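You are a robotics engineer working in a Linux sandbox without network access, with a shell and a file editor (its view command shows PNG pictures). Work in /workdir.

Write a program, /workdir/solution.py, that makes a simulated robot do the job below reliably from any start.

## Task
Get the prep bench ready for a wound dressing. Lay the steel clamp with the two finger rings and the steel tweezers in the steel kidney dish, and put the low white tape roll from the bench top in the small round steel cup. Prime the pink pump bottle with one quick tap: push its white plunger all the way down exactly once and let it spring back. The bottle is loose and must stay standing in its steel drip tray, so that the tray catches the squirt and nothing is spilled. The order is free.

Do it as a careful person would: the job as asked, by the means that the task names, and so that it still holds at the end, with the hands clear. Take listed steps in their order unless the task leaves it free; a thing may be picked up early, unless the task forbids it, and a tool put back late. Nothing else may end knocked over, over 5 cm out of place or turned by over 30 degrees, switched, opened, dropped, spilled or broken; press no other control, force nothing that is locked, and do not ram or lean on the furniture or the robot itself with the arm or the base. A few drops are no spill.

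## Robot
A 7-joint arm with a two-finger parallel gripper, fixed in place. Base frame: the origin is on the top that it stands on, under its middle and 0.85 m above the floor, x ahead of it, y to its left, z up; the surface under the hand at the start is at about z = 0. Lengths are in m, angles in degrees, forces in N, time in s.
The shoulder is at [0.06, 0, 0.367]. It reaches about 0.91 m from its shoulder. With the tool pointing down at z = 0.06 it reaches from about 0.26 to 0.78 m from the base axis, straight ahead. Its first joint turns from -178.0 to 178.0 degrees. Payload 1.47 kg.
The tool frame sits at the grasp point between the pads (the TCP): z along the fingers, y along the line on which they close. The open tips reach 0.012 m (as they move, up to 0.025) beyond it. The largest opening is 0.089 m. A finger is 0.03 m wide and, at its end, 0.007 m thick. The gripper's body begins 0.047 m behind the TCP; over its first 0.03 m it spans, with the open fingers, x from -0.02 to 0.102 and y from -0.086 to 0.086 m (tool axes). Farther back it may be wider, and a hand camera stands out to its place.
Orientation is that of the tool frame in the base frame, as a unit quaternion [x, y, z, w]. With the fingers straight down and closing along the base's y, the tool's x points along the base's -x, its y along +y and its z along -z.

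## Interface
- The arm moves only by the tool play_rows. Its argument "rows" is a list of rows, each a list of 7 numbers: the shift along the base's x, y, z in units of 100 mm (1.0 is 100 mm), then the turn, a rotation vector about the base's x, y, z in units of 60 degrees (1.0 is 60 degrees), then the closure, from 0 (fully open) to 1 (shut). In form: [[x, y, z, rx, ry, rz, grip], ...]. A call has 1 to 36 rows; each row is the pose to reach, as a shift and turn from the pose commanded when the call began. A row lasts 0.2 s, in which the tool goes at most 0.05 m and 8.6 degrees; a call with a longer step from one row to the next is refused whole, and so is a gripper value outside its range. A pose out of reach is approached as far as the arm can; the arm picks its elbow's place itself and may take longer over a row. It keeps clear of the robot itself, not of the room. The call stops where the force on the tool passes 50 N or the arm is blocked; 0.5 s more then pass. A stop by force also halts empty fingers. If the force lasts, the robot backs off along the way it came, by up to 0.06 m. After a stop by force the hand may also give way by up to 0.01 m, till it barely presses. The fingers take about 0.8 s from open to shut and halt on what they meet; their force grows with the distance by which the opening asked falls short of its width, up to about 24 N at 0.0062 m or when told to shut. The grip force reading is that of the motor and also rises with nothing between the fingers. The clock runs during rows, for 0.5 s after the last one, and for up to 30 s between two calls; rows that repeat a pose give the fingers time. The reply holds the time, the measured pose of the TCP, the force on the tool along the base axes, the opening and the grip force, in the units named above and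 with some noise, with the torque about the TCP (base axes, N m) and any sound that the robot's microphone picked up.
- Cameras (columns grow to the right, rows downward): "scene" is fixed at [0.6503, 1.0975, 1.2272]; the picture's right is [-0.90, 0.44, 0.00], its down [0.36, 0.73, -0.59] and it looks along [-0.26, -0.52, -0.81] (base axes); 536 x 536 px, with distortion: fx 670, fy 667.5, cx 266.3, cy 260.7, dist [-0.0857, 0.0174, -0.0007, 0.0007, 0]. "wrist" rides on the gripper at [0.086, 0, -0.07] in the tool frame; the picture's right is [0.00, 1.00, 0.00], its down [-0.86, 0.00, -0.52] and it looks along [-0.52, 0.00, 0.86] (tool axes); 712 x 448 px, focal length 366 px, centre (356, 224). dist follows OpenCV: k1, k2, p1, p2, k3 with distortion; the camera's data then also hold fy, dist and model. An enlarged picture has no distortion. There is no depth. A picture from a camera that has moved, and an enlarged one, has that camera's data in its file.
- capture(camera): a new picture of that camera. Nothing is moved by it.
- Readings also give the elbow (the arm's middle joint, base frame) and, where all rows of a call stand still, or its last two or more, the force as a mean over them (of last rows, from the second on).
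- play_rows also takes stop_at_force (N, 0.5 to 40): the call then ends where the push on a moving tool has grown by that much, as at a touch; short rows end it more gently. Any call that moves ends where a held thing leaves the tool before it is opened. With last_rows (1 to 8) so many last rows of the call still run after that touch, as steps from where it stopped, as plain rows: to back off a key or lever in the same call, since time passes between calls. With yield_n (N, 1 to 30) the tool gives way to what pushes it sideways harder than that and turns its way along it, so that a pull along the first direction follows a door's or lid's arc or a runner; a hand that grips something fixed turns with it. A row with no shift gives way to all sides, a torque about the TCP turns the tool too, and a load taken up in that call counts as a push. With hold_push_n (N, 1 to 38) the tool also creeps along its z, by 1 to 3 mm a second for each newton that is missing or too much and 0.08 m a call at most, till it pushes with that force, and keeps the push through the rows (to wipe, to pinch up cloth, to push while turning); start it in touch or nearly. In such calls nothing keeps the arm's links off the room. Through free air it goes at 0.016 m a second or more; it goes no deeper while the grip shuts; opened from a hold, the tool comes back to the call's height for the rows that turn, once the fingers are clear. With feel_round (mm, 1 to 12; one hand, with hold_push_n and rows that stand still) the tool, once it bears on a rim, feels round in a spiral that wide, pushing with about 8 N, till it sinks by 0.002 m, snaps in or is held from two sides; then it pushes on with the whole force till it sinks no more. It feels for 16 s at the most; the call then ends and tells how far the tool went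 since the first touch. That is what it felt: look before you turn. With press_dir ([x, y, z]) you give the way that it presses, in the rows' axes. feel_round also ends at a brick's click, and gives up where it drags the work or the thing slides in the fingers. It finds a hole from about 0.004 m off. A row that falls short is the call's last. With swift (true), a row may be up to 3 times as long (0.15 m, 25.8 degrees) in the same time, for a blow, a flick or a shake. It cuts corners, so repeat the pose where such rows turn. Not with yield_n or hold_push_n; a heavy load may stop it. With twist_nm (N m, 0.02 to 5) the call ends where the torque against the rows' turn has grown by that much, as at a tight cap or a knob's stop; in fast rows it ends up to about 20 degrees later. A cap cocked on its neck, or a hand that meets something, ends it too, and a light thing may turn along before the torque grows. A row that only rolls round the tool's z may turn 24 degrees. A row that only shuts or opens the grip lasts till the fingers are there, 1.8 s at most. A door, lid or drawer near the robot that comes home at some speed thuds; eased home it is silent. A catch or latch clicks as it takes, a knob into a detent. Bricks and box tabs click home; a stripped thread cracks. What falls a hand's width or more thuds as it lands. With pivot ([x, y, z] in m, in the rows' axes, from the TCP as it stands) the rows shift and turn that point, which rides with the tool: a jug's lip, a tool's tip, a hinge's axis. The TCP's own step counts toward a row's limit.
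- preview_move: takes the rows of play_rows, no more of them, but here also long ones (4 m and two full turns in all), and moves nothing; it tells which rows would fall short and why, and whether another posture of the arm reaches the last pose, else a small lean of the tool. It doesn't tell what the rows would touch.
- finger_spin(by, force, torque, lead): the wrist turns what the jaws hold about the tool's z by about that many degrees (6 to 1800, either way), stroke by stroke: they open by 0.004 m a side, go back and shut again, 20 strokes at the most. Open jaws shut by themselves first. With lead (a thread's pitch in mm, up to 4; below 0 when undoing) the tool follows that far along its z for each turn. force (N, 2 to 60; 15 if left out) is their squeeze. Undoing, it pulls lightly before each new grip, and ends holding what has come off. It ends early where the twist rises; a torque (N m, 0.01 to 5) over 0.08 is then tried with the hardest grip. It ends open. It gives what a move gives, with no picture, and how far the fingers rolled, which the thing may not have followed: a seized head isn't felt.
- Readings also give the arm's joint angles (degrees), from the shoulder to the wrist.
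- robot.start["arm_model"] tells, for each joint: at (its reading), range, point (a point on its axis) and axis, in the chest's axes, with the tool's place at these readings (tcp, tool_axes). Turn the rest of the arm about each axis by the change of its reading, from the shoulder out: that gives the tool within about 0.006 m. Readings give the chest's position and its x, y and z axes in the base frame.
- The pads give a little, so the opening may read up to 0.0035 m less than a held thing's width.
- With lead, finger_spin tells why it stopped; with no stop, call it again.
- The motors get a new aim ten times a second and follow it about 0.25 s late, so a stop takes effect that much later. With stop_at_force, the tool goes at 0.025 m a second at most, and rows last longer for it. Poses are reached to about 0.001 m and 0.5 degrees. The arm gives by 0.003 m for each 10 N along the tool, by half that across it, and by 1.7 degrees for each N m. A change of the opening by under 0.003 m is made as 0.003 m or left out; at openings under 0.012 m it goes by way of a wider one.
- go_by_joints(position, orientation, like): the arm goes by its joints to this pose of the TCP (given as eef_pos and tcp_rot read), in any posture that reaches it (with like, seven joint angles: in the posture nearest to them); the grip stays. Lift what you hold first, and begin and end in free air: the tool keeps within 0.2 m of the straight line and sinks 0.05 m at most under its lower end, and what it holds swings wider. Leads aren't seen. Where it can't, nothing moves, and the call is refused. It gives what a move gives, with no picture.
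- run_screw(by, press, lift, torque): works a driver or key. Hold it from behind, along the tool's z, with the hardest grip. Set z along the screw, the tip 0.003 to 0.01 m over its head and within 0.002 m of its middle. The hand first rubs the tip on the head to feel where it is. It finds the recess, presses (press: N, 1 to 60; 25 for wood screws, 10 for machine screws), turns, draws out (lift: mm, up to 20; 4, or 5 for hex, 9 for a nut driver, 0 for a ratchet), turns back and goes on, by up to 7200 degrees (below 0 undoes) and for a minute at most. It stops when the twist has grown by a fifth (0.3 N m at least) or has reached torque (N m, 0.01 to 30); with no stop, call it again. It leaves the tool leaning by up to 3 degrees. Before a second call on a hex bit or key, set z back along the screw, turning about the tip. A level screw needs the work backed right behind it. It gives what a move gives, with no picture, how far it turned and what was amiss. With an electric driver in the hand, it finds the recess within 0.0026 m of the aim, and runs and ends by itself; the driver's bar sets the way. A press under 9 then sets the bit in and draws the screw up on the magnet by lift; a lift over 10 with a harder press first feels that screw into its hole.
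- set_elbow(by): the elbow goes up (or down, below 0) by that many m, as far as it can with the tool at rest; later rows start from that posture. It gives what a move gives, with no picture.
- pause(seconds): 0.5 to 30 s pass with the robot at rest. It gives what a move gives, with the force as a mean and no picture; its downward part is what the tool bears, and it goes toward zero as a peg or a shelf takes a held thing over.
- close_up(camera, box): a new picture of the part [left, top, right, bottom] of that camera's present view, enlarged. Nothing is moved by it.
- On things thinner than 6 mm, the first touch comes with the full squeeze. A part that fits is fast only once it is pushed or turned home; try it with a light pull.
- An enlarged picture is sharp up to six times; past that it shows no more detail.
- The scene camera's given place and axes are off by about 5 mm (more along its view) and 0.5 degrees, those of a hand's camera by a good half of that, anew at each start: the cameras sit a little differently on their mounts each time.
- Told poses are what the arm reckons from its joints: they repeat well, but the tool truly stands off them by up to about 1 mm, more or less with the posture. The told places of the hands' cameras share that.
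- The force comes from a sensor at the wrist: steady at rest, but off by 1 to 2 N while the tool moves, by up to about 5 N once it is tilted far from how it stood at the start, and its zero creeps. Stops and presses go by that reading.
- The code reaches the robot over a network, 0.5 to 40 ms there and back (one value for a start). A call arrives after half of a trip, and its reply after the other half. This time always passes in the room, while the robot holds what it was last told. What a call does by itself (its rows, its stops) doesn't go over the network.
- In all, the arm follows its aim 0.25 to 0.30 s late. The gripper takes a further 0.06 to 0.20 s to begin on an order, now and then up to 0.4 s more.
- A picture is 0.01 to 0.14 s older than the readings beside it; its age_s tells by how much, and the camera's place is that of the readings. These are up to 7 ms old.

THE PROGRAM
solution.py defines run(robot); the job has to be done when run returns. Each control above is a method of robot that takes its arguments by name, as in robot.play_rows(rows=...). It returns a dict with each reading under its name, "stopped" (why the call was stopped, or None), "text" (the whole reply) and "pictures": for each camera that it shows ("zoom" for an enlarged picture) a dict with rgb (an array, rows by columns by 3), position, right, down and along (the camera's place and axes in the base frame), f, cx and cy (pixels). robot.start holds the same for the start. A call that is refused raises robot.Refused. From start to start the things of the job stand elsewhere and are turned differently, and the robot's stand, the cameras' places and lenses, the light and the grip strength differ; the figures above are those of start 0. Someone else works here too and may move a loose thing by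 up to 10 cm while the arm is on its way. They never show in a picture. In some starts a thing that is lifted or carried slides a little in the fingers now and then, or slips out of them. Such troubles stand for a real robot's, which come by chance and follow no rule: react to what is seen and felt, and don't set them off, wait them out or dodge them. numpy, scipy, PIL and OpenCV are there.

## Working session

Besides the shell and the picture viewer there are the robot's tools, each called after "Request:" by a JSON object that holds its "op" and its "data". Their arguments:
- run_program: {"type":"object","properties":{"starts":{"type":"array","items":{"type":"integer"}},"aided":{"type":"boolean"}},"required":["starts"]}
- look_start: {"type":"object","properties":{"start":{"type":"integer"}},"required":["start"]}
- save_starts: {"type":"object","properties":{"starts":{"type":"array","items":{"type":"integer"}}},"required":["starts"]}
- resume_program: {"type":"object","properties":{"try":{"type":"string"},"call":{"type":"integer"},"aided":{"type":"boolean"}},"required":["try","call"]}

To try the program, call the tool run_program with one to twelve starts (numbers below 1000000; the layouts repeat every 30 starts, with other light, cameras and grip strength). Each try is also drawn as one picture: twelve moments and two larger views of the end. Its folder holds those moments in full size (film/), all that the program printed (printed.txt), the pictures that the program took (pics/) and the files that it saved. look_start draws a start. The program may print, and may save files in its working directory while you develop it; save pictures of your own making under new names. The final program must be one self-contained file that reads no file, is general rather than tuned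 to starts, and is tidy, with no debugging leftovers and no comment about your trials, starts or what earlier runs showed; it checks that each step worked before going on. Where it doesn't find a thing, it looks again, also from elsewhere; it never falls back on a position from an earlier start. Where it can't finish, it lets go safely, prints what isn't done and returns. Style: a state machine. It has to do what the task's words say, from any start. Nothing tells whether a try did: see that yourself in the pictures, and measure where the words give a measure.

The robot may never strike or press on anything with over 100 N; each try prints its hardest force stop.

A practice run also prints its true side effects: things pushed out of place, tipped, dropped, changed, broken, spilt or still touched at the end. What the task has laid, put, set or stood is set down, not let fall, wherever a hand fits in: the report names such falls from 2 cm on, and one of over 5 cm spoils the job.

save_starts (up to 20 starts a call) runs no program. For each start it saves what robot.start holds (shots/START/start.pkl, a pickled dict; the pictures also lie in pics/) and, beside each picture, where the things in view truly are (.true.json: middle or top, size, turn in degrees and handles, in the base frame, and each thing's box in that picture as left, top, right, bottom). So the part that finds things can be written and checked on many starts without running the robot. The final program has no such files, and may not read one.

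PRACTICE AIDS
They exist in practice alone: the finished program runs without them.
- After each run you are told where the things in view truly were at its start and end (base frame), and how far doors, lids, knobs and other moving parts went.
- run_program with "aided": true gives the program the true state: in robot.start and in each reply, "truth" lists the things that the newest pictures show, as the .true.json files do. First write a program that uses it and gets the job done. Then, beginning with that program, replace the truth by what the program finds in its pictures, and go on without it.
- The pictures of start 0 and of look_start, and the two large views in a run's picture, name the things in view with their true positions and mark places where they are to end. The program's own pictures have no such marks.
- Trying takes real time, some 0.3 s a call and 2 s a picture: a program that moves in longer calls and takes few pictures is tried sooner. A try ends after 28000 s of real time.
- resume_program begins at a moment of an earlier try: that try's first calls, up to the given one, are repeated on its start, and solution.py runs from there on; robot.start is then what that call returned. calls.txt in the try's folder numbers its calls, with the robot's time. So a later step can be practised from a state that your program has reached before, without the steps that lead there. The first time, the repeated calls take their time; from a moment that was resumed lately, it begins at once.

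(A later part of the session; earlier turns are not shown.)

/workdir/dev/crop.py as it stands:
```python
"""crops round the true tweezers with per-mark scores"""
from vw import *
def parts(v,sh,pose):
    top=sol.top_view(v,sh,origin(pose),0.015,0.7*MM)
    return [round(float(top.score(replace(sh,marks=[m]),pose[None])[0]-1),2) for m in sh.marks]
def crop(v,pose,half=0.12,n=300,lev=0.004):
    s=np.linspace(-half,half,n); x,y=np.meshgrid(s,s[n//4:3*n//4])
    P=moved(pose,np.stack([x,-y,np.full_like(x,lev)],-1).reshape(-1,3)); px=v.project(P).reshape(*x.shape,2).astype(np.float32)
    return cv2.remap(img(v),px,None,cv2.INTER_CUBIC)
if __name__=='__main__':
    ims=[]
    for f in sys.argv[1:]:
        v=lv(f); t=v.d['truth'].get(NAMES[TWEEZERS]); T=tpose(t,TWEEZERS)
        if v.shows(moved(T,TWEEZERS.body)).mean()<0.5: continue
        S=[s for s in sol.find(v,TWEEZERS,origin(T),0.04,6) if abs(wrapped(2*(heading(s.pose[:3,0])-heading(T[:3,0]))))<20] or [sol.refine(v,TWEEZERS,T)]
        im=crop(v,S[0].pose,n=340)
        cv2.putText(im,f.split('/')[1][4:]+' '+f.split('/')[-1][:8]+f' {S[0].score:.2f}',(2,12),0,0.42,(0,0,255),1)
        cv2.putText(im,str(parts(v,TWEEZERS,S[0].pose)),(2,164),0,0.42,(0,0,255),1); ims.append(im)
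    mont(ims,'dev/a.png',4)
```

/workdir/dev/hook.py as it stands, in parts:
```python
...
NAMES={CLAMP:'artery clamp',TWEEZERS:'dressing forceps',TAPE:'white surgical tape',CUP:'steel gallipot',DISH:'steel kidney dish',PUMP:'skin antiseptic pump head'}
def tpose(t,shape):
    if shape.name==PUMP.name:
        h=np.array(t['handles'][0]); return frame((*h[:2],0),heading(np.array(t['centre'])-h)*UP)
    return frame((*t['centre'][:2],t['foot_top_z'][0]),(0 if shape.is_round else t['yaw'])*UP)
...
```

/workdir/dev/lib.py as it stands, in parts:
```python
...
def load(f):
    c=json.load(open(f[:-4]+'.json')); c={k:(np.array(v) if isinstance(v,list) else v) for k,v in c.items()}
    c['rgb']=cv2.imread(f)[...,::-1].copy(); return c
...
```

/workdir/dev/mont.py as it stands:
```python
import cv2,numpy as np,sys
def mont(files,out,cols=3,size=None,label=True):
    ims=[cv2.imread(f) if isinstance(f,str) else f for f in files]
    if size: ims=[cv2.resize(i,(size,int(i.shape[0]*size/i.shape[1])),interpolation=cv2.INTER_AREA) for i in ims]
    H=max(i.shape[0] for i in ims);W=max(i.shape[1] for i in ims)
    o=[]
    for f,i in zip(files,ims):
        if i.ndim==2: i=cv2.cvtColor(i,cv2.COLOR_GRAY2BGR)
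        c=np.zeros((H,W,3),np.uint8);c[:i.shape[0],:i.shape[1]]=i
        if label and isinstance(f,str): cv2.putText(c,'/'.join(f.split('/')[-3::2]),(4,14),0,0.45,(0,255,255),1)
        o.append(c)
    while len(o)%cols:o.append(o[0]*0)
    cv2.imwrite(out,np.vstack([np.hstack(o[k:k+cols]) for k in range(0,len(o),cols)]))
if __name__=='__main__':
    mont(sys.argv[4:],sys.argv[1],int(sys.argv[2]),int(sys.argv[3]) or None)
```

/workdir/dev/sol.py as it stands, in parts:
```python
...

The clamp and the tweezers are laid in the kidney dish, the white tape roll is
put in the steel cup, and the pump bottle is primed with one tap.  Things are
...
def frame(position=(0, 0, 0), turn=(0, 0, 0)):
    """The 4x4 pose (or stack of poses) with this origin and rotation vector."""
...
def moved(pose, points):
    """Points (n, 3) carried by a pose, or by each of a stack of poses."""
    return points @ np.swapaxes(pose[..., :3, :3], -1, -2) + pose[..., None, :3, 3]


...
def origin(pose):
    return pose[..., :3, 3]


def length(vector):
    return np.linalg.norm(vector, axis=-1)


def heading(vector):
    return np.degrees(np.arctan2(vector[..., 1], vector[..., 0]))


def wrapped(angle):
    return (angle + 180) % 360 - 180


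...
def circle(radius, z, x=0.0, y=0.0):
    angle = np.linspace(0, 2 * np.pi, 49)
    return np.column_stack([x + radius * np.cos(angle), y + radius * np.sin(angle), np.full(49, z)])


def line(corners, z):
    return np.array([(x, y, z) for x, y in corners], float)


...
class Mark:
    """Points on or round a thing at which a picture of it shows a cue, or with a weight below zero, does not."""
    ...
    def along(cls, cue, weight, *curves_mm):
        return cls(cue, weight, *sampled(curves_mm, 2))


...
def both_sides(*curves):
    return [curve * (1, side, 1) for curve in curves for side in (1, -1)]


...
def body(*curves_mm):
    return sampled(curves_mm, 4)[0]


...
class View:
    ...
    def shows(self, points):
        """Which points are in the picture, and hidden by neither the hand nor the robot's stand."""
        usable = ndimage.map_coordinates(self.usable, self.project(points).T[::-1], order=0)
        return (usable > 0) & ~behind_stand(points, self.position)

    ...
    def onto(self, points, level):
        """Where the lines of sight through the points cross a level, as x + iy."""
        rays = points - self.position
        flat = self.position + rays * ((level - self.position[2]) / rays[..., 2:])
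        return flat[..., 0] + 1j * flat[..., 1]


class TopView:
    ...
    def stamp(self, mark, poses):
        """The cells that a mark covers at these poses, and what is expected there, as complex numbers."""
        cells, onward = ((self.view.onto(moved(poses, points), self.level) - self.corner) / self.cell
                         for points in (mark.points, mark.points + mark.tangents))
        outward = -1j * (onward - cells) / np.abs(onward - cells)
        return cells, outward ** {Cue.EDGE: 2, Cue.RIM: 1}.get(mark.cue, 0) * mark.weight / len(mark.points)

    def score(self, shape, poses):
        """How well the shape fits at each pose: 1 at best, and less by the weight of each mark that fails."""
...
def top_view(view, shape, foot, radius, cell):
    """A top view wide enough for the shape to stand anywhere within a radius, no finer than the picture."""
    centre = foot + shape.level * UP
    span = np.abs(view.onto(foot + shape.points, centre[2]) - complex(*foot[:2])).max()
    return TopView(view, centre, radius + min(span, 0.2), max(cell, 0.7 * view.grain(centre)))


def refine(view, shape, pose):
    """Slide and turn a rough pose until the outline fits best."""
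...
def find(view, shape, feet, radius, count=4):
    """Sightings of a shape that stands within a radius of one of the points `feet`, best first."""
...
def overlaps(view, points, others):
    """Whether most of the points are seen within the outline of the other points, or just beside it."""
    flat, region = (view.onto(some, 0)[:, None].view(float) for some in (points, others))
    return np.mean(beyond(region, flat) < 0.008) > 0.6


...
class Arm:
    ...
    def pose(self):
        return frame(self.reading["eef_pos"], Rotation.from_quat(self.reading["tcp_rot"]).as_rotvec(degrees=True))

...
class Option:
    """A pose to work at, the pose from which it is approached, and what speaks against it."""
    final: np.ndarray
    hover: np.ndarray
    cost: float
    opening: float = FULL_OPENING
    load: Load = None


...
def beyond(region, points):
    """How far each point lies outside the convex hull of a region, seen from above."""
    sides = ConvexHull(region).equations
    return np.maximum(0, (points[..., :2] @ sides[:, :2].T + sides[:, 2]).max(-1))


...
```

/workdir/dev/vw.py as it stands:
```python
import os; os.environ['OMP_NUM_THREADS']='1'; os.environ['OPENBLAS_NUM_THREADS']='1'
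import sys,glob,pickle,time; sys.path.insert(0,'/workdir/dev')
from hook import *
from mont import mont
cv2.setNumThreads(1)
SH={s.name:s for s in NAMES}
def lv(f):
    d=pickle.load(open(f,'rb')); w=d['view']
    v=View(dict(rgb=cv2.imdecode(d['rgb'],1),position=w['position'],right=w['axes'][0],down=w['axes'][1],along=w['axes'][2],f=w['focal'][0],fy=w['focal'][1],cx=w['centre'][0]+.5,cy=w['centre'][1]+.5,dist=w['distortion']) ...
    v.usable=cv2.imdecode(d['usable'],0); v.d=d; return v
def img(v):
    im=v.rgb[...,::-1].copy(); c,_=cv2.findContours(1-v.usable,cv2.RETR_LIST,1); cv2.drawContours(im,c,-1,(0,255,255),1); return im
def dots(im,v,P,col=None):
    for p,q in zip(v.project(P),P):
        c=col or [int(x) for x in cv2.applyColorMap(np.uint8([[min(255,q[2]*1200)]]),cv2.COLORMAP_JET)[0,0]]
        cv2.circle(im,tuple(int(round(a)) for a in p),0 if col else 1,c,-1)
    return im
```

View /workdir/dev/a.png

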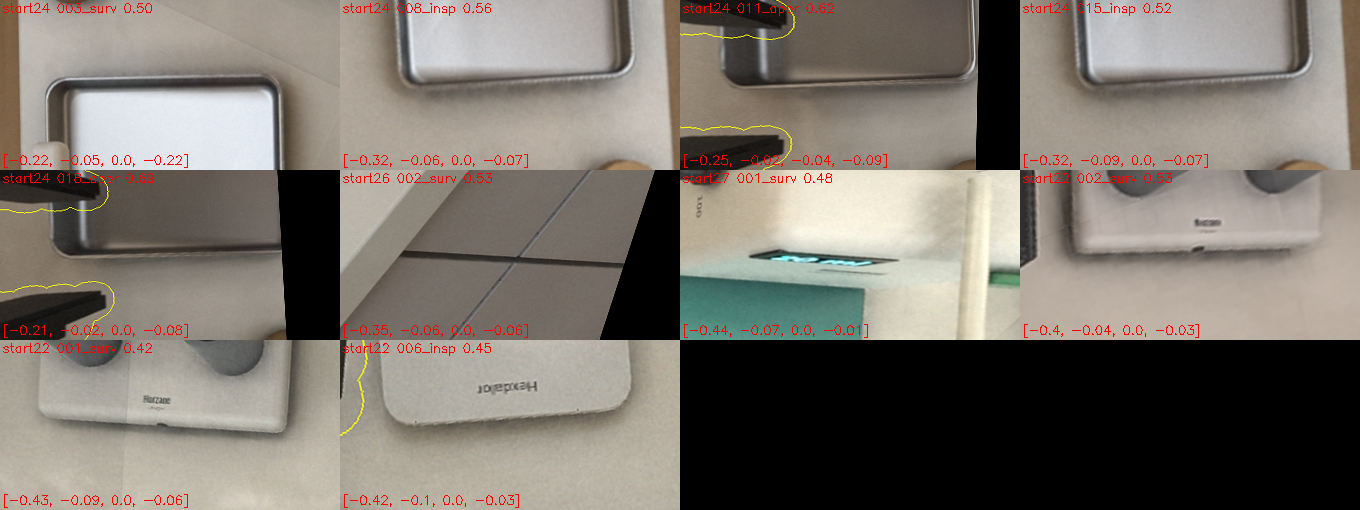

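```bash
cd /workdir && ls -d runs/*/views | wc -l; ls runs/*/views/*survey* | wc -l; du -sh runs; cat > dev/tw1.py <<'E'
"""collect tweezers candidates (positive marks only) -> dev/tw_cand.pkl"""
from vw import *
BASE=replace(TWEEZERS,marks=[m for m in TWEEZERS.marks if m.weight>0])
def one(f):
    v=lv(f); d=v.d; t=d['truth'].get(NAMES[TWEEZERS]); far=d['state'] in('survey','search')
    if not t: return []
    T=tpose(t,TWEEZERS); D=d['truth'].get(NAMES[DISH])
    onbench=T[2,3]<0.003 and not (D and length((origin(T)-D['centre'])[:2])<0.05) and not (d['load'] and d['load'][0]=='tweezers')
    if far: S=sol.find(v,BASE,sol.BENCH_TILES,0.22,24)
    else:
        c=v.onto(v.position+v.axes[2],0); S=sol.find(v,BASE,np.array([c.real,c.imag,0]),0.25,8)
    S=[s for s in S if length((origin(s.pose)-origin(T))[:2])>0.06]
    cat=('scene' if v.size[0]==v.size[1] else 'wide') if far else 'hover' if d['state']=='approach' else 'look'
    out=[dict(f=f,cat=cat,true=False,pose=s.pose,score=s.score) for s in S if s.score>0.25]
    vis=v.shows(moved(T,TWEEZERS.body)).mean()
    if onbench and vis>0.9 and (far or NAMES[TWEEZERS] in d['fresh']):
        C=[s for s in sol.find(v,BASE,origin(T),0.04,4) if abs(wrapped(2*(heading(s.pose[:3,0])-heading(T[:3,0]))))<20] or [sol.refine(v,BASE,T)]
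        s=max([C[0],sol.refine(v,BASE,C[0].pose@frame(turn=180*UP))],key=lambda s:s.score)
        out.append(dict(f=f,cat=cat,true=True,pose=s.pose,score=s.score,score0=C[0].score,T=T,vis=vis,own=d['thing']=='tweezers'))
    return out
if __name__=='__main__':
    from multiprocessing import Pool
    F=[]; last={}
    for r in sorted(glob.glob('runs/*/views')): last[r.split('_start')[1]]=r
    for r in last.values():
        A=sorted(glob.glob(r+'/*.pkl')); far=[f for f in A if 'survey' in f or 'search' in f]
        F+=far[:2]+far[2:12:2]+[f for f in A if 'inspect' in f][::3][:9]
        F+=[f for f in A if 'approach' in f and pickle.load(open(f,'rb'))['thing']=='tweezers'][:5]
    print(len(F),flush=True)
    with Pool(2) as p: R=sum(p.map(one,F,1),[])
    pickle.dump(R,open('dev/tw_cand.pkl','wb')); print(len(R),sum(r['true'] for r in R))
E
time python3 dev/tw1.py
```

```text
49
148
3.4G	runs
487
3291 181
real	9m17.484s
user	17m44.743s
sys	0m36.340s
```

```bash
cd /workdir && cat > dev/tw2.py <<'E'
"""features per candidate"""
from vw import *
from crop import crop
import collections
def seg(c,z): return Mark.along(Cue.EDGE,1,*[line(c,zz) for zz in z])
QUADS=[seg([(a,s*b),(c,s*d)],(1,8)) for s in(1,-1) for a,b,c,d in[(-70,1,3,7.2),(3,7.2,70,3.7)]]
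def half(end,pad): return Mark.along(Cue.PLAIN,1,*both_sides(line([((70+pad)*end,0),((68+pad)*end,3+pad),(3,9+pad)],3)))
def one(a):
    f,rs=a; v=lv(f)
    for r in rs:
        top=sol.top_view(v,TWEEZERS,origin(r['pose']),0.015,1.5*MM); fine=sol.top_view(v,TWEEZERS,origin(r['pose']),0.015,0.7*MM); P=r['pose'][None]
        r['parts']=[float(fine.score(replace(TWEEZERS,marks=[m]),P)[0]-1) for m in TWEEZERS.marks]
        r['quads']=[float(fine.score(replace(TWEEZERS,marks=[m]),P)[0]) for m in QUADS]
        for nm,tp in(('c',top),('f',fine)):
          for pad in(9,14):
            o=[]
            for end in(1,-1):
                m=half(end,pad); c,_=tp.stamp(m,P); x=ndimage.map_coordinates(tp.layers[Cue.PLAIN],[c.imag,c.real],order=1)[0]
                o.append((x,v.shows(moved(r['pose'],m.points))))
            r[nm,pad]=o
        r['img']=crop(v,r['pose'],n=240)
        others=[(o,v.d['truth'].get(NAMES[o])) for o in(CLAMP,DISH,PUMP)]
        r['on']=[o.name for o,t in others if t and sol.overlaps(v,moved(r['pose'],TWEEZERS.body),moved(tpose(t,o),o.body[o.body[:,2]<0.05]))]
    return rs
if __name__=='__main__':
    from multiprocessing import Pool
    R=pickle.load(open('dev/tw_cand.pkl','rb')); G=collections.defaultdict(list)
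    for r in R:
        if r['true'] or r['score']>0.33: G[r['f']].append(r)
    with Pool(2) as p: R=sum(p.map(one,list(G.items()),1),[])
    pickle.dump(R,open('dev/tw_feat.pkl','wb')); print(len(R))
E
time python3 dev/tw2.py
cat > dev/tw3.py <<'E'
from vw import *
R=pickle.load(open('dev/tw_feat.pkl','rb'))
TR=[r for r in R if r['true']]; FA=[r for r in R if not r['true'] and not set(r['on'])&{'clamp','kidney dish'}]
def rep(name,fn):
    t=np.sort([fn(r) for r in TR]); f=np.sort([fn(r) for r in FA])[::-1]
    print(f'{name:16s} true',*[f'{x:.2f}' for x in t[[0,1,2,4,9,18]]],f'med {np.median(t):.2f} | false',*[f'{x:.2f}' for x in f[[0,1,2,4,9,18,50]]],f'med {np.median(f):.2f} n>{t[4]:.2f}:',(f>t[4]).sum(),'of',len(f))
def show(fn,nt=18,nf=24):
    ims=[]
    for r in sorted(TR,key=fn)[:nt]+sorted(FA,key=fn)[::-1][:nf]:
        im=r['img'].copy(); col=(0,160,0) if r['true'] else (0,0,255); p=r['f'].split('/')
        cv2.putText(im,f"{p[1][9:]}/{p[3][:8]} {fn(r):.2f} ({r['score']:.2f})",(2,12),0,0.42,col,1); ims.append(im)
    mont(ims,'dev/a.png',6)
def free(r,k=('c',9)): return max(x.min() for x,s in r[k])
def free_seen(r,k=('c',9)): return max(np.where(s,x,1).min() for x,s in r[k])
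if __name__=='__main__':
    rep('base',lambda r:r['score']); rep('old',lambda r:1+sum(r['parts'])); rep('minquad',lambda r:min(r['quads']))
    for k in itertools.product('cf',(9,14)): rep('free'+str(k),lambda r:free(r,k))
    show(lambda r:r['score']*(0.5+0.5*free(r)))
E
python3 dev/tw3.py
```

```text
2540
base             true 0.49 0.52 0.53 0.55 0.60 0.63 med 0.78 | false 0.93 0.88 0.88 0.87 0.86 0.85 0.83 med 0.50 n>0.55: 639 of 1843
old              true 0.47 0.49 0.49 0.53 0.57 0.62 med 0.77 | false 0.81 0.80 0.80 0.80 0.75 0.73 0.68 med 0.17 n>0.53: 170 of 1843
minquad          true 0.31 0.34 0.38 0.38 0.44 0.49 med 0.71 | false 0.93 0.92 0.92 0.91 0.90 0.88 0.84 med 0.36 n>0.38: 876 of 1843
free('c', 9)     true 0.00 0.02 0.24 0.39 0.54 0.67 med 0.91 | false 0.99 0.99 0.99 0.98 0.95 0.92 0.64 med 0.05 n>0.39: 139 of 1843
free('c', 14)    true 0.00 0.00 0.00 0.00 0.76 0.93 med 0.98 | false 0.99 0.99 0.98 0.98 0.95 0.93 0.60 med 0.03 n>0.00: 1408 of 1843
free('f', 9)     true 0.00 0.05 0.18 0.60 0.79 0.83 med 0.93 | false 0.99 0.99 0.99 0.98 0.98 0.95 0.83 med 0.08 n>0.60: 110 of 1843
free('f', 14)    true 0.00 0.00 0.00 0.00 0.85 0.89 med 0.96 | false 0.99 0.99 0.99 0.99 0.98 0.96 0.72 med 0.05 n>0.00: 1285 of 1843
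real	1m8.970s
user	2m13.189s
sys	0m2.202s
```

View /workdir/dev/a.png

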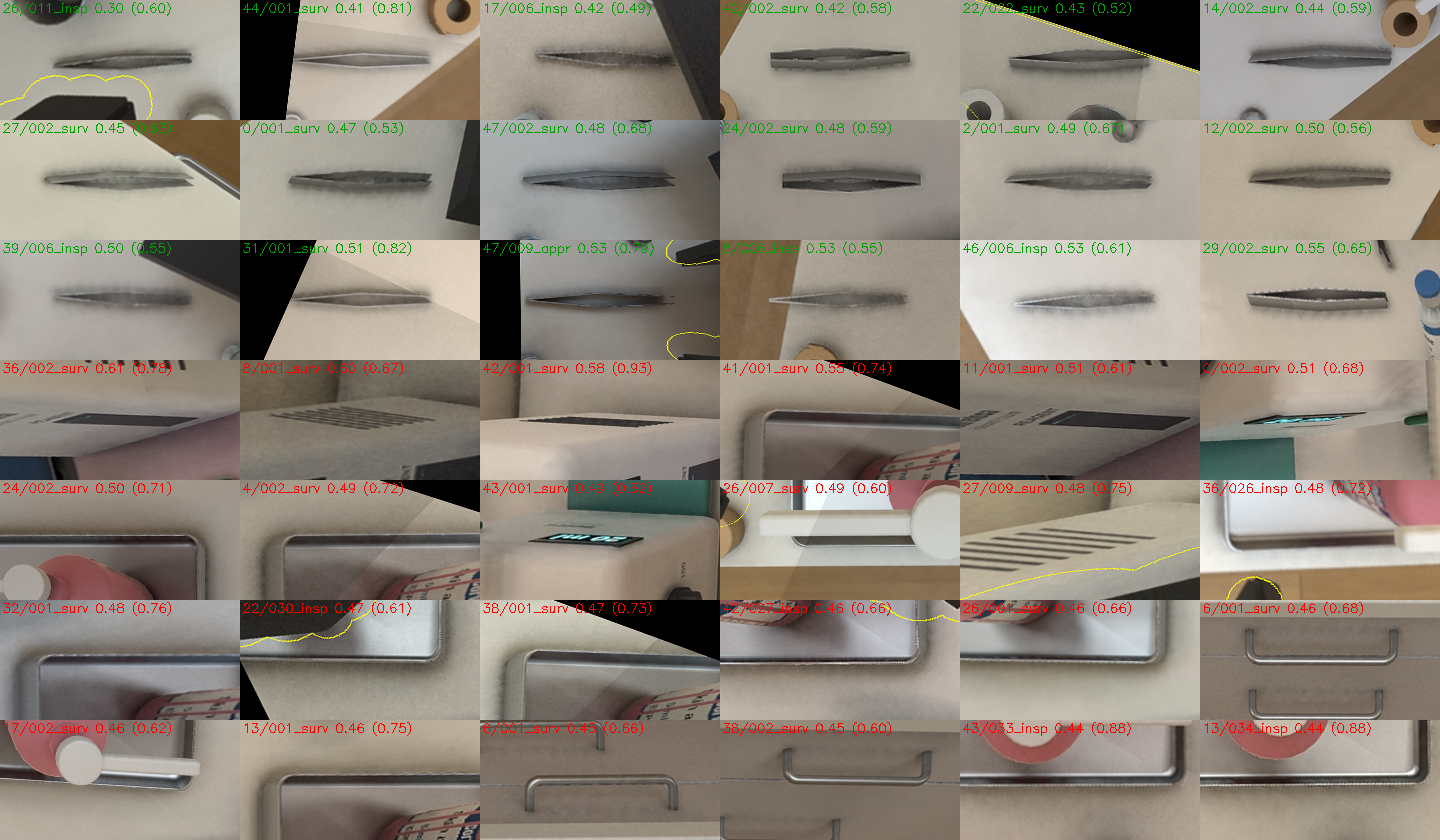

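```bash
cd /workdir && cat > dev/tw4.py <<'E'
import tw3; from tw3 import *
import collections
TRU={}
for r in R:
    run=r['f'].split('/views')[0]
    if run not in TRU:
        d=pickle.load(open(sorted(glob.glob(run+'/views/*'))[0],'rb')); T=d['truth']
        pts=[circle(0.2,0)]+[circle(0.05,0,*origin(tpose(T[NAMES[o]],o))[:2]) for o in NAMES if o is not TWEEZERS and NAMES[o] in T]
        TRU[run]=np.vstack(pts)[:,:2],T
    hull,T=TRU[run]; r['out']=float(sol.beyond(hull,origin(r['pose'])))
    r['tray']=float(sol.beyond(moved(tpose(T[NAMES[PUMP]],PUMP),PUMP.body)[:,:2],origin(r['pose']))) if NAMES[PUMP] in T else 1
print('true out',np.sort([r['out'] for r in TR])[::-1][:30:3].round(3),'tray',np.sort([r['tray'] for r in TR])[:30:3].round(3))
ALL=list(FA); FA[:]=[r for r in FA if not r['on'] and r['tray']>0.03]
old=lambda r:1+sum(r['parts']); far=lambda r:1/(1+4*r['out'])
fr=lambda r:max(free(r,('f',9)),free(r,('f',14)))
fc=lambda r:free_seen(r,('c',14))
if __name__=='__main__':
  for nm,S in(('all',ALL),('notray',list(FA)),('near',[r for r in FA if r['out']<0.15]),('near+look',[r for r in FA if r['out']<0.15 and r['cat'] in('look','hover')])):
    FA[:]=S; print(nm)
    if len(FA)<51: FA+=FA[-1:]*51
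    rep('base',lambda r:r['score']); rep('old',old)
    rep('base-free',lambda r:r['score']-0.5*(1-free(r,('c',14))))
    rep('base-freeseen',lambda r:r['score']-0.5*(1-fc(r)))
    rep('base*freeseen',lambda r:r['score']*fc(r))
    rep('base*freeseen f',lambda r:r['score']*free_seen(r,('f',14)))
    rep('old*freeseen',lambda r:old(r)*fc(r))
  FA[:]=[r for r in ALL if r['out']<0.2]; show(lambda r:r['score']*fc(r),12,24)
E
python3 dev/tw4.py
```

```text
true out [0. 0. 0. 0. 0. 0. 0. 0. 0. 0.] tray [0.151 0.152 0.154 0.155 0.157 0.157 0.169 0.171 0.175 0.176]
all
base             true 0.49 0.52 0.53 0.55 0.60 0.63 med 0.78 | false 0.93 0.88 0.88 0.87 0.86 0.85 0.83 med 0.50 n>0.55: 639 of 1843
old              true 0.47 0.49 0.49 0.53 0.57 0.62 med 0.77 | false 0.81 0.80 0.80 0.80 0.75 0.73 0.68 med 0.17 n>0.53: 170 of 1843
base-free        true 0.10 0.29 0.30 0.31 0.53 0.59 med 0.76 | false 0.51 0.47 0.46 0.45 0.41 0.38 0.35 med 0.04 n>0.31: 132 of 1843
base-freeseen    true 0.40 0.45 0.51 0.54 0.56 0.61 med 0.76 | false 0.70 0.67 0.66 0.62 0.51 0.45 0.37 med 0.06 n>0.54: 7 of 1843
base*freeseen    true 0.39 0.39 0.41 0.47 0.53 0.60 med 0.75 | false 0.70 0.65 0.64 0.60 0.48 0.41 0.34 med 0.02 n>0.47: 13 of 1843
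base*freeseen f  true 0.42 0.46 0.46 0.49 0.55 0.59 med 0.74 | false 0.74 0.71 0.70 0.63 0.54 0.46 0.36 med 0.03 n>0.49: 13 of 1843
old*freeseen     true 0.34 0.37 0.41 0.45 0.52 0.58 med 0.74 | false 0.70 0.65 0.64 0.59 0.48 0.36 0.30 med 0.00 n>0.45: 12 of 1843
notray
base             true 0.49 0.52 0.53 0.55 0.60 0.63 med 0.78 | false 0.93 0.82 0.78 0.77 0.74 0.71 0.66 med 0.45 n>0.55: 194 of 984
old              true 0.47 0.49 0.49 0.53 0.57 0.62 med 0.77 | false 0.60 0.54 0.53 0.53 0.51 0.49 0.44 med 0.10 n>0.53: 4 of 984
base-free        true 0.10 0.29 0.30 0.31 0.53 0.59 med 0.76 | false 0.47 0.46 0.45 0.41 0.38 0.35 0.31 med 0.03 n>0.31: 47 of 984
base-freeseen    true 0.40 0.45 0.51 0.54 0.56 0.61 med 0.76 | false 0.48 0.47 0.46 0.44 0.41 0.37 0.32 med 0.03 n>0.54: 0 of 984
base*freeseen    true 0.39 0.39 0.41 0.47 0.53 0.60 med 0.75 | false 0.48 0.47 0.46 0.44 0.40 0.36 0.30 med 0.03 n>0.47: 2 of 984
base*freeseen f  true 0.42 0.46 0.46 0.49 0.55 0.59 med 0.74 | false 0.74 0.64 0.47 0.46 0.43 0.38 0.33 med 0.06 n>0.49: 2 of 984
old*freeseen     true 0.34 0.37 0.41 0.45 0.52 0.58 med 0.74 | false 0.48 0.43 0.38 0.37 0.35 0.32 0.19 med 0.00 n>0.45: 1 of 984
near
base             true 0.49 0.52 0.53 0.55 0.60 0.63 med 0.78 | false 0.76 0.74 0.74 0.74 0.71 0.67 0.59 med 0.46 n>0.55: 96 of 442
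old              true 0.47 0.49 0.49 0.53 0.57 0.62 med 0.77 | false 0.54 0.53 0.51 0.50 0.47 0.44 0.34 med 0.08 n>0.53: 2 of 442
base-free        true 0.10 0.29 0.30 0.31 0.53 0.59 med 0.76 | false 0.38 0.37 0.37 0.36 0.33 0.31 0.22 med 0.03 n>0.31: 17 of 442
base-freeseen    true 0.40 0.45 0.51 0.54 0.56 0.61 med 0.76 | false 0.44 0.44 0.38 0.37 0.35 0.32 0.24 med 0.03 n>0.54: 0 of 442
base*freeseen    true 0.39 0.39 0.41 0.47 0.53 0.60 med 0.75 | false 0.44 0.44 0.38 0.37 0.33 0.31 0.18 med 0.05 n>0.47: 0 of 442
base*freeseen f  true 0.42 0.46 0.46 0.49 0.55 0.59 med 0.74 | false 0.46 0.46 0.41 0.37 0.36 0.32 0.19 med 0.07 n>0.49: 0 of 442
old*freeseen     true 0.34 0.37 0.41 0.45 0.52 0.58 med 0.74 | false 0.38 0.37 0.36 0.36 0.30 0.17 0.07 med 0.00 n>0.45: 0 of 442
near+look
base             true 0.49 0.52 0.53 0.55 0.60 0.63 med 0.78 | false 0.59 0.58 0.56 0.51 0.48 0.43 0.36 med 0.38 n>0.55: 3 of 84
old              true 0.47 0.49 0.49 0.53 0.57 0.62 med 0.77 | false 0.49 0.46 0.46 0.43 0.34 0.23 0.02 med 0.06 n>0.53: 0 of 84
base-free        true 0.10 0.29 0.30 0.31 0.53 0.59 med 0.76 | false 0.32 0.31 0.31 0.30 0.17 0.02 -0.10 med -0.08 n>0.31: 1 of 84
base-freeseen    true 0.40 0.45 0.51 0.54 0.56 0.61 med 0.76 | false 0.36 0.32 0.32 0.31 0.28 0.14 -0.10 med -0.05 n>0.54: 0 of 84
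base*freeseen    true 0.39 0.39 0.41 0.47 0.53 0.60 med 0.75 | false 0.37 0.33 0.33 0.32 0.30 0.14 0.00 med 0.02 n>0.47: 0 of 84
base*freeseen f  true 0.42 0.46 0.46 0.49 0.55 0.59 med 0.74 | false 0.41 0.37 0.37 0.33 0.31 0.21 0.00 med 0.03 n>0.49: 0 of 84
old*freeseen     true 0.34 0.37 0.41 0.45 0.52 0.58 med 0.74 | false 0.36 0.31 0.31 0.28 0.16 0.04 -0.00 med 0.00 n>0.45: 0 of 84
```

View /workdir/dev/a.png

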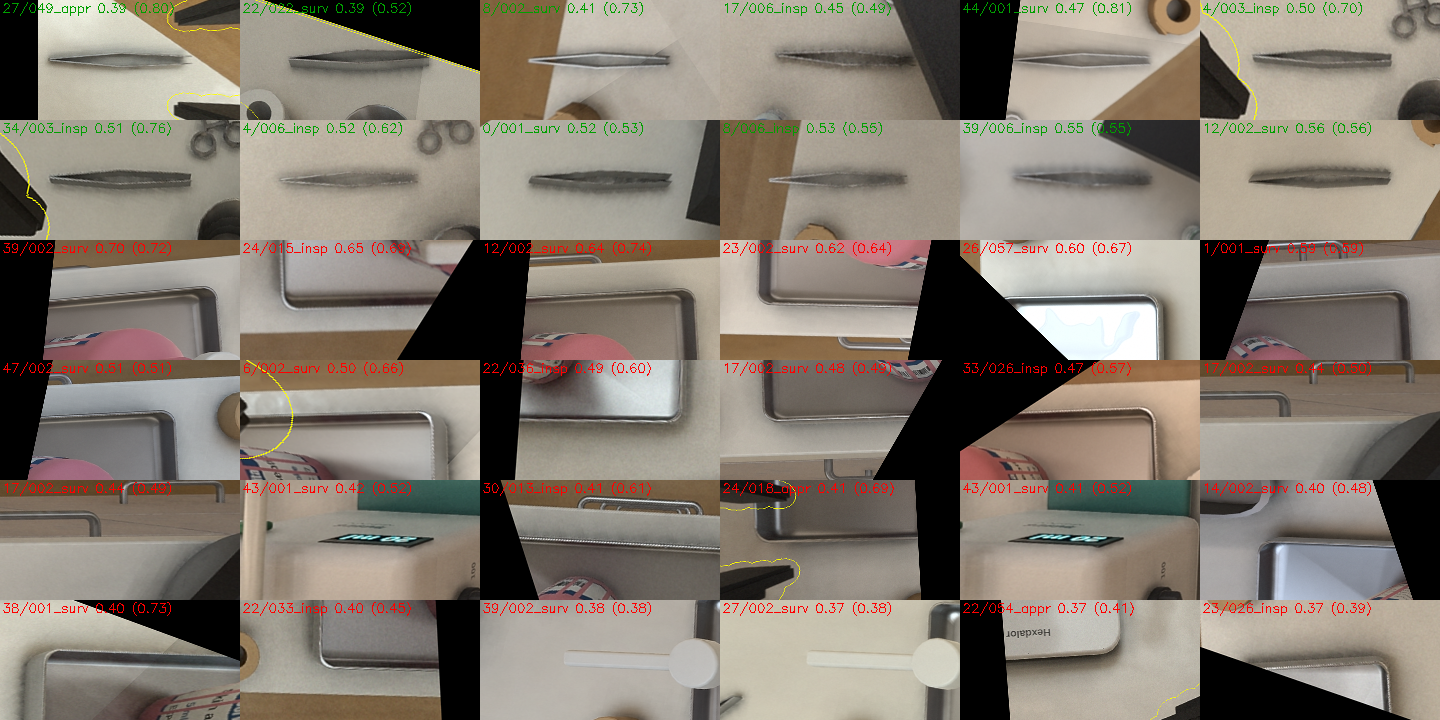

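```bash
cd /workdir && python3 - <<'E'
import pickle,numpy as np
R=[r for r in pickle.load(open('dev/tw_cand.pkl','rb')) if r['true']]
print(sorted((round(r['score0'],2),round(r['score'],2)) for r in R if r['score']-r['score0']>0.03).__repr__().replace('np.float64',''))
E
grep -n -B12 -A8 "STATE rake" runs/025_start26/log.txt | head -48 | cut -c1-165; grep -E "plan|TOUCH" runs/025_start26/log.txt | tr '\n' ' '
```

```text
[((0.43), (0.49)), ((0.49), (0.53)), ((0.53), (0.59)), ((0.59), (0.64)), ((0.66), (0.76)), ((0.67), (0.75)), ((0.67), (0.76)), ((0.67), (0.84)), ((0.75), (0.85)), ((0.77), (0.9))]
68-STATE approach clamp
69-  play_rows n=14 t=101.4 p=[0.1837, 0.1035, 0.0821] F=[0.0, 0.0, 0.0] w=0.0 q=[16, 13, 4, 157, 20, 51, 6]  
70-   spot clamp [(0.5)]
71-   note clamp [0.115 0.162 0.   ] 93 err [-8.7 -3.1  0. ] -4 view 19
72-  preview would fall short: row 4 (row 4: the arm would meet the robot's body; short by 0.003 m and 0.0 degrees; no clear posture reaches the last pose from here;
73-  preview would fall short: row 6 (row 6: the arm would meet the robot's body; short by 0.003 m and 0.0 degrees; no clear posture reaches the last pose from here;
74-  play_rows n=2 t=103.5 p=[0.1756, 0.1096, 0.0832] F=[0.1, 0.2, -0.1] w=0.0 q=[18, 14, 6, 157, 18, 52, 6]  
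75-   spot clamp [(0.69)]
76-   note clamp [0.114 0.16  0.   ] 98 err [-10.   -4.5   0. ] 1 view 20
77-  play_rows n=2 t=105.3 p=[0.1787, 0.1043, 0.0832] F=[0.6, 0.4, -0.4] w=0.0 q=[17, 13, 5, 158, 19, 51, 6]  
78-   cpu 2.1
79-   plan [0.128 0.105 0.028] [ -2. -43.  -0.] 28.7
80:STATE rake clamp
81-  play_rows n=25 t=108.1 p=[0.1406, 0.1051, 0.0481] F=[0.2, 0.2, -0.1] w=0.0 q=[18, 20, 8, 162, 25, 40, 3]  SHORT
82-   TOUCH -inf
83-  play_rows n=24 t=113.4 p=[0.2112, 0.1028, 0.0289] F=[-0.3, 0.1, -0.3] w=0.0 q=[17, 29, 3, 149, 18, 45, 4]  
84-  play_rows n=1 t=114.2 p=[0.2108, 0.1028, 0.0407] F=[0.1, 0.3, -0.2] w=0.0 q=[17, 26, 3, 150, 18, 47, 4]  
85-  play_rows n=3 t=115.4 p=[0.2518, 0.1021, 0.0849] F=[-0.2, 0.4, -0.2] w=0.0 q=[16, 20, 1, 144, 14, 58, 6]  
86-STATE choose clamp
87-STATE inspect clamp
88-  play_rows n=24 t=121.0 p=[0.2847, 0.535, 0.3021] F=[-0.3, 0.1, 0.4] w=0.0888 q=[46, 13, 26, 112, -25, 43, 52]  
--
95-   spot clamp [(0.83)]
96-   note clamp [0.121 0.162 0.   ] 96 err [-2.8 -3.   0. ] -1 view 24
97-  play_rows n=1 t=130.8 p=[0.2366, 0.1524, 0.3275] F=[-0.1, 0.4, -0.1] w=0.0888 q=[36, -41, 0, 150, 5, 80, 26]  
98-  play_rows n=1 t=131.6 p=[0.2764, 0.1379, 0.3277] F=[-0.1, 0.2, 0.0] w=0.0888 q=[33, -35, -3, 147, 2, 78, 22]  
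99-   cpu 3.2
100-STATE approach clamp
101-  play_rows n=14 t=135.6 p=[0.1827, 0.1129, 0.0825] F=[-0.3, 0.3, -0.1] w=0.0 q=[35, 15, -8, 154, 20, 54, 3]  
102-   spot clamp [(0.66)]
103-   note clamp [0.114 0.16  0.   ] 99 err [-10.   -5.1   0. ] 2 view 27
104-  play_rows n=2 t=137.4 p=[0.1792, 0.1135, 0.0841] F=[0.1, 0.3, -0.1] w=0.0 q=[36, 14, -7, 155, 19, 54, 3]  
105-   cpu 1.1
106-   plan [0.128 0.106 0.028] [  9. -43.  -0.] 33.7
107:STATE rake clamp
108-  play_rows n=26 t=140.4 p=[0.1422, 0.1079, 0.0498] F=[0.0, 0.3, -0.1] w=0.0 q=[36, 20, -3, 160, 26, 44, -1]  SHORT
109-   TOUCH -inf
110-  play_rows n=24 t=145.8 p=[0.2122, 0.1193, 0.0296] F=[-0.4, 0.3, -0.3] w=0.0 q=[33, 29, -6, 146, 21, 48, -2]  
111-  play_rows n=1 t=146.6 p=[0.2112, 0.1189, 0.041] F=[0.0, 0.4, -0.3] w=0.0 q=[34, 27, -6, 147, 20, 50, -1]  
112-  play_rows n=3 t=147.7 p=[0.2521, 0.1252, 0.086] F=[0.2, 0.6, -0.1] w=0.0 q=[33, 21, -9, 141, 15, 61, 2]  
113-STATE choose clamp
114-STATE inspect clamp
115-  play_rows n=22 t=152.9 p=[0.2847, 0.5351, 0.302] F=[-0.3, 0.1, 0.0] w=0.0888 q=[58, 12, 13, 112, -21, 42, 49]  
--
123-   note clamp [0.121 0.162 0.   ] 96 err [-2.9 -2.9  0. ] -1 view 31
124-  play_rows n=1 t=162.7 p=[0.2363, 0.1513, 0.3274] F=[-0.1, 0.4, -0.1] w=0.0888 q=[48, -42, -10, 151, -1, 80, 33]  
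125-  play_rows n=1 t=163.5 p=[0.2762, 0.1366, 0.3275] F=[-0.1, 0.3, -0.2] w=0.0888 q=[46, -36, -14, 146, -4, 78, 28]  
126-   cpu 3.4
   plan [0.128 0.105 0.028] [ -2. -43.  -0.] 28.7    TOUCH -inf    plan [0.128 0.106 0.028] [  9. -43.  -0.] 33.7    TOUCH -inf    plan [0.124 0.106 0.028] [ -7. -43.  -0.] 33.9    TOUCH -inf    plan [0.402 0.311 0.04 ] [-0. 10. -0.] 0.5    TOUCH -inf    plan [0.204 0.392 0.069] [150.  10.  -0.] 0.2    TOUCH -inf    plan [0.6   0.539 0.227] [45. 35. -0.] 0.0    plan [0.127 0.106 0.028] [  8. -43.   0.] 38.8    TOUCH -inf    plan [0.127 0.106 0.028] [  9. -43.  -0.] 34.6    TOUCH -inf    plan [0.127 0.106 0.028] [  9. -43.  -0.] 40.0    TOUCH -inf    plan [0.289 0.328 0.028] [ 29. -20.  -0.] 6.6    TOUCH 0.4    plan [0.323 0.547 0.032] [ 47. -20.  -0.] 5.4    TOUCH 1.6    plan [0.127 0.107 0.028] [ -1. -43.  -0.] 29.0    TOUCH -inf    plan [0.126 0.107 0.028] [ -2. -43.  -0.] 35.3    TOUCH -inf    plan [0.128 0.106 0.028] [ -1. -43.  -0.] 27.9    TOUCH -inf 
```

```bash
cd /workdir && grep -B7 -A1 "SETBACK" runs/025_start29/log.txt | cut -c1-150;  grep -B9 -A8 "SETBACK" runs/025_start23/log.txt | cut -c1-150; grep -B12 -A3 "SETBACK" runs/025_start20/log.txt | head -24| cut -c1-230
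```

```text
   note clamp [0.193 0.091 0.   ] 12 err [ 3.6 -1.6  0. ] 0 view 19
  play_rows n=2 t=115.3 p=[0.2038, 0.0936, 0.0974] F=[-0.2, 0.0, -0.2] w=0.0452 q=[-19, -11, 52, 171, 26, 38, -3]  
   cpu 1.5
   plan [0.178 0.088 0.027] [ 12. -20.  -0.] 12.8
STATE grasp clamp
  play_rows n=25 t=116.5 p=[0.2001, 0.0936, 0.0897] F=[0.1, 0.0, -0.5] w=0.0452 q=[-20, -8, 53, 172, 24, 35, -2] stopped in row 4: the arm was blocked
   TOUCH 62.6
SETBACK grasp clamp the fingers met something on their way down to the clamp
STATE recover clamp
--
   spot white tape roll [(0.84)]
   note white tape roll [0.647 0.078 0.   ] 0 err [0.3 4.3 0. ] 0 view 36
  play_rows n=2 t=203.9 p=[0.6442, 0.0851, 0.1144] F=[-0.3, 0.3, -0.1] w=0.0697 q=[2, 38, 10, 101, -25, 40, -92]  
   plan [0.65  0.073 0.04 ] [120. -10.  -0.] 2.0
STATE grasp white tape roll
  play_rows n=21 t=208.7 p=[0.6502, 0.0733, 0.0432] F=[-0.9, 1.2, 2.7] w=0.0697 q=[2, 48, 8, 98, -27, 34, -90] stopped in row 21: the force on the too
   TOUCH 3.3
SETBACK grasp white tape roll the fingers met something on their way down to the white tape roll
STATE recover white tape roll
   note white tape roll [0.387 0.428 0.   ] 0 err [-1.2 -1.5  0. ] 0 view 29
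  play_rows n=2 t=157.6 p=[0.3862, 0.4271, 0.1131] F=[0.0, 0.5, -0.4] w=0.0696 q=[68, 32, -16, 112, 14, 38, 13]  
   plan [0.387 0.428 0.039] [30. -0. -0.] 0.4
STATE grasp white tape roll
  play_rows n=21 t=162.4 p=[0.3871, 0.4275, 0.0386] F=[-0.2, 0.7, -0.3] w=0.0696 q=[66, 43, -14, 110, 20, 30, 9]  
   TOUCH -inf
  play_rows n=1 t=163.7 p=[0.3872, 0.4276, 0.0386] F=[0.1, 0.8, -0.3] w=0.0 q=[66, 43, -14, 110, 20, 30, 9]  
   WIDTH 0.0
  play_rows n=1 t=164.9 p=[0.3872, 0.4276, 0.0386] F=[0.1, 0.5, -0.1] w=0.0079 q=[66, 43, -14, 110, 20, 30, 9]  
SETBACK grasp white tape roll the fingers did not get hold of the white tape roll
STATE recover white tape roll
  play_rows n=3 t=166.1 p=[0.3868, 0.427, 0.0987] F=[-0.2, 0.4, 0.1] w=0.0079 q=[68, 34, -16, 112, 16, 36, 12]  
STATE choose white tape roll
STATE inspect white tape roll
  set_elbow n=0 t=167.0 p=[0.3871, 0.4274, 0.0987] F=[0.1, 0.4, -0.1] w=0.0079 q=[68, 34, -16, 112, 16, 36, 12]  SHORT
  play_rows n=14 t=170.5 p=[0.2751, 0.3275, 0.3043] F=[0.1, 0.5, 0.0] w=0.0888 q=[75, -25, -13, 149, -27, 42, 57]  
   TRUTH white surgical tape [0.388, 0.429, 0.013] -> [0.429, 0.34, 0.013] -40.0 0
   spot steel cup [(0.97)]
  play_rows n=25 t=107.3 p=[0.1911, 0.2604, 0.0275] F=[0.0, -0.4, 1.0] w=0.0449 q=[98, 31, -34, 144, 48, 38, -11] stopped in row 22: the force on the tool changed by as much as was asked; the commanded po 
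   TOUCH 0.4
  play_rows n=1 t=108.1 p=[0.191, 0.2607, 0.0294] F=[-0.1, 0.1, 0.3] w=0.0449 q=[99, 30, -34, 144, 48, 38, -11]  
  play_rows n=1 t=109.5 p=[0.191, 0.2606, 0.0294] F=[0.1, 0.0, 0.4] w=0.0211 q=[99, 30, -34, 144, 48, 38, -11]  
   WIDTH 0.0211
  play_rows n=5 t=111.1 p=[0.2118, 0.2741, 0.0975] F=[0.4, 0.3, 0.2] w=0.0211 q=[104, 19, -45, 144, 31, 46, 1]  
STATE carry clamp
  set_elbow n=0 t=112.1 p=[0.2119, 0.2744, 0.0976] F=[0.2, 0.0, -0.2] w=0.0211 q=[93, 16, -34, 144, 25, 44, 5]  SHORT
  preview would fall short: row 27, 28 (row 27: the arm would meet the robot's body; short by 0.0 m and 7.0 degrees; another posture of the arm reaches the last pose)
  preview would fall short: row 27, 28 (row 27: the arm would meet the robot's body; short by 0.001 m and 8.0 degrees; another posture of the arm reaches the last pose)
  preview would fall short: row 27, 28 (row 27: the arm would meet the robot's body; short by 0.0 m and 5.0 degrees; another posture of the arm reaches the last pose)
  preview would fall short: row 27 (row 27: the arm is stretched; short by 0.011 m and 226.0 degrees; another posture of the arm reaches the last pose)
SETBACK carry clamp the place is out of reach, or there is no clear way to it
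   plan [0.19  0.261 0.027] [ 32. -20.  -0.] 8.8
STATE recover clamp
  play_rows n=1 t=113.6 p=[0.2119, 0.2745, 0.0974] F=[0.1, 0.0, -0.3] w=0.0211 q=[93, 16, -34, 144, 25, 44, 5]  
--
   TRUTH artery clamp [0.317, 0.444, 0.275] -> [0.291, 0.432, 0.275] -173.0 40
   held [ 26.9   0.2 -34.8] -1 tilt 40 cz 2.1
  play_rows n=1 t=122.1 p=[0.3199, 0.415, 0.3024] F=[-0.3, 0.2, -0.2] w=0.0211 q=[88, -2, -24, 127, -24, 46, 72]  
   TRUTH artery clamp [0.291, 0.432, 0.275] -> [0.329, 0.416, 0.275] -172.0 40
   held [ 27.   -0.  -34.9] 0 tilt 40 cz 1.9
   cpu 2.4
STATE carry clamp
```

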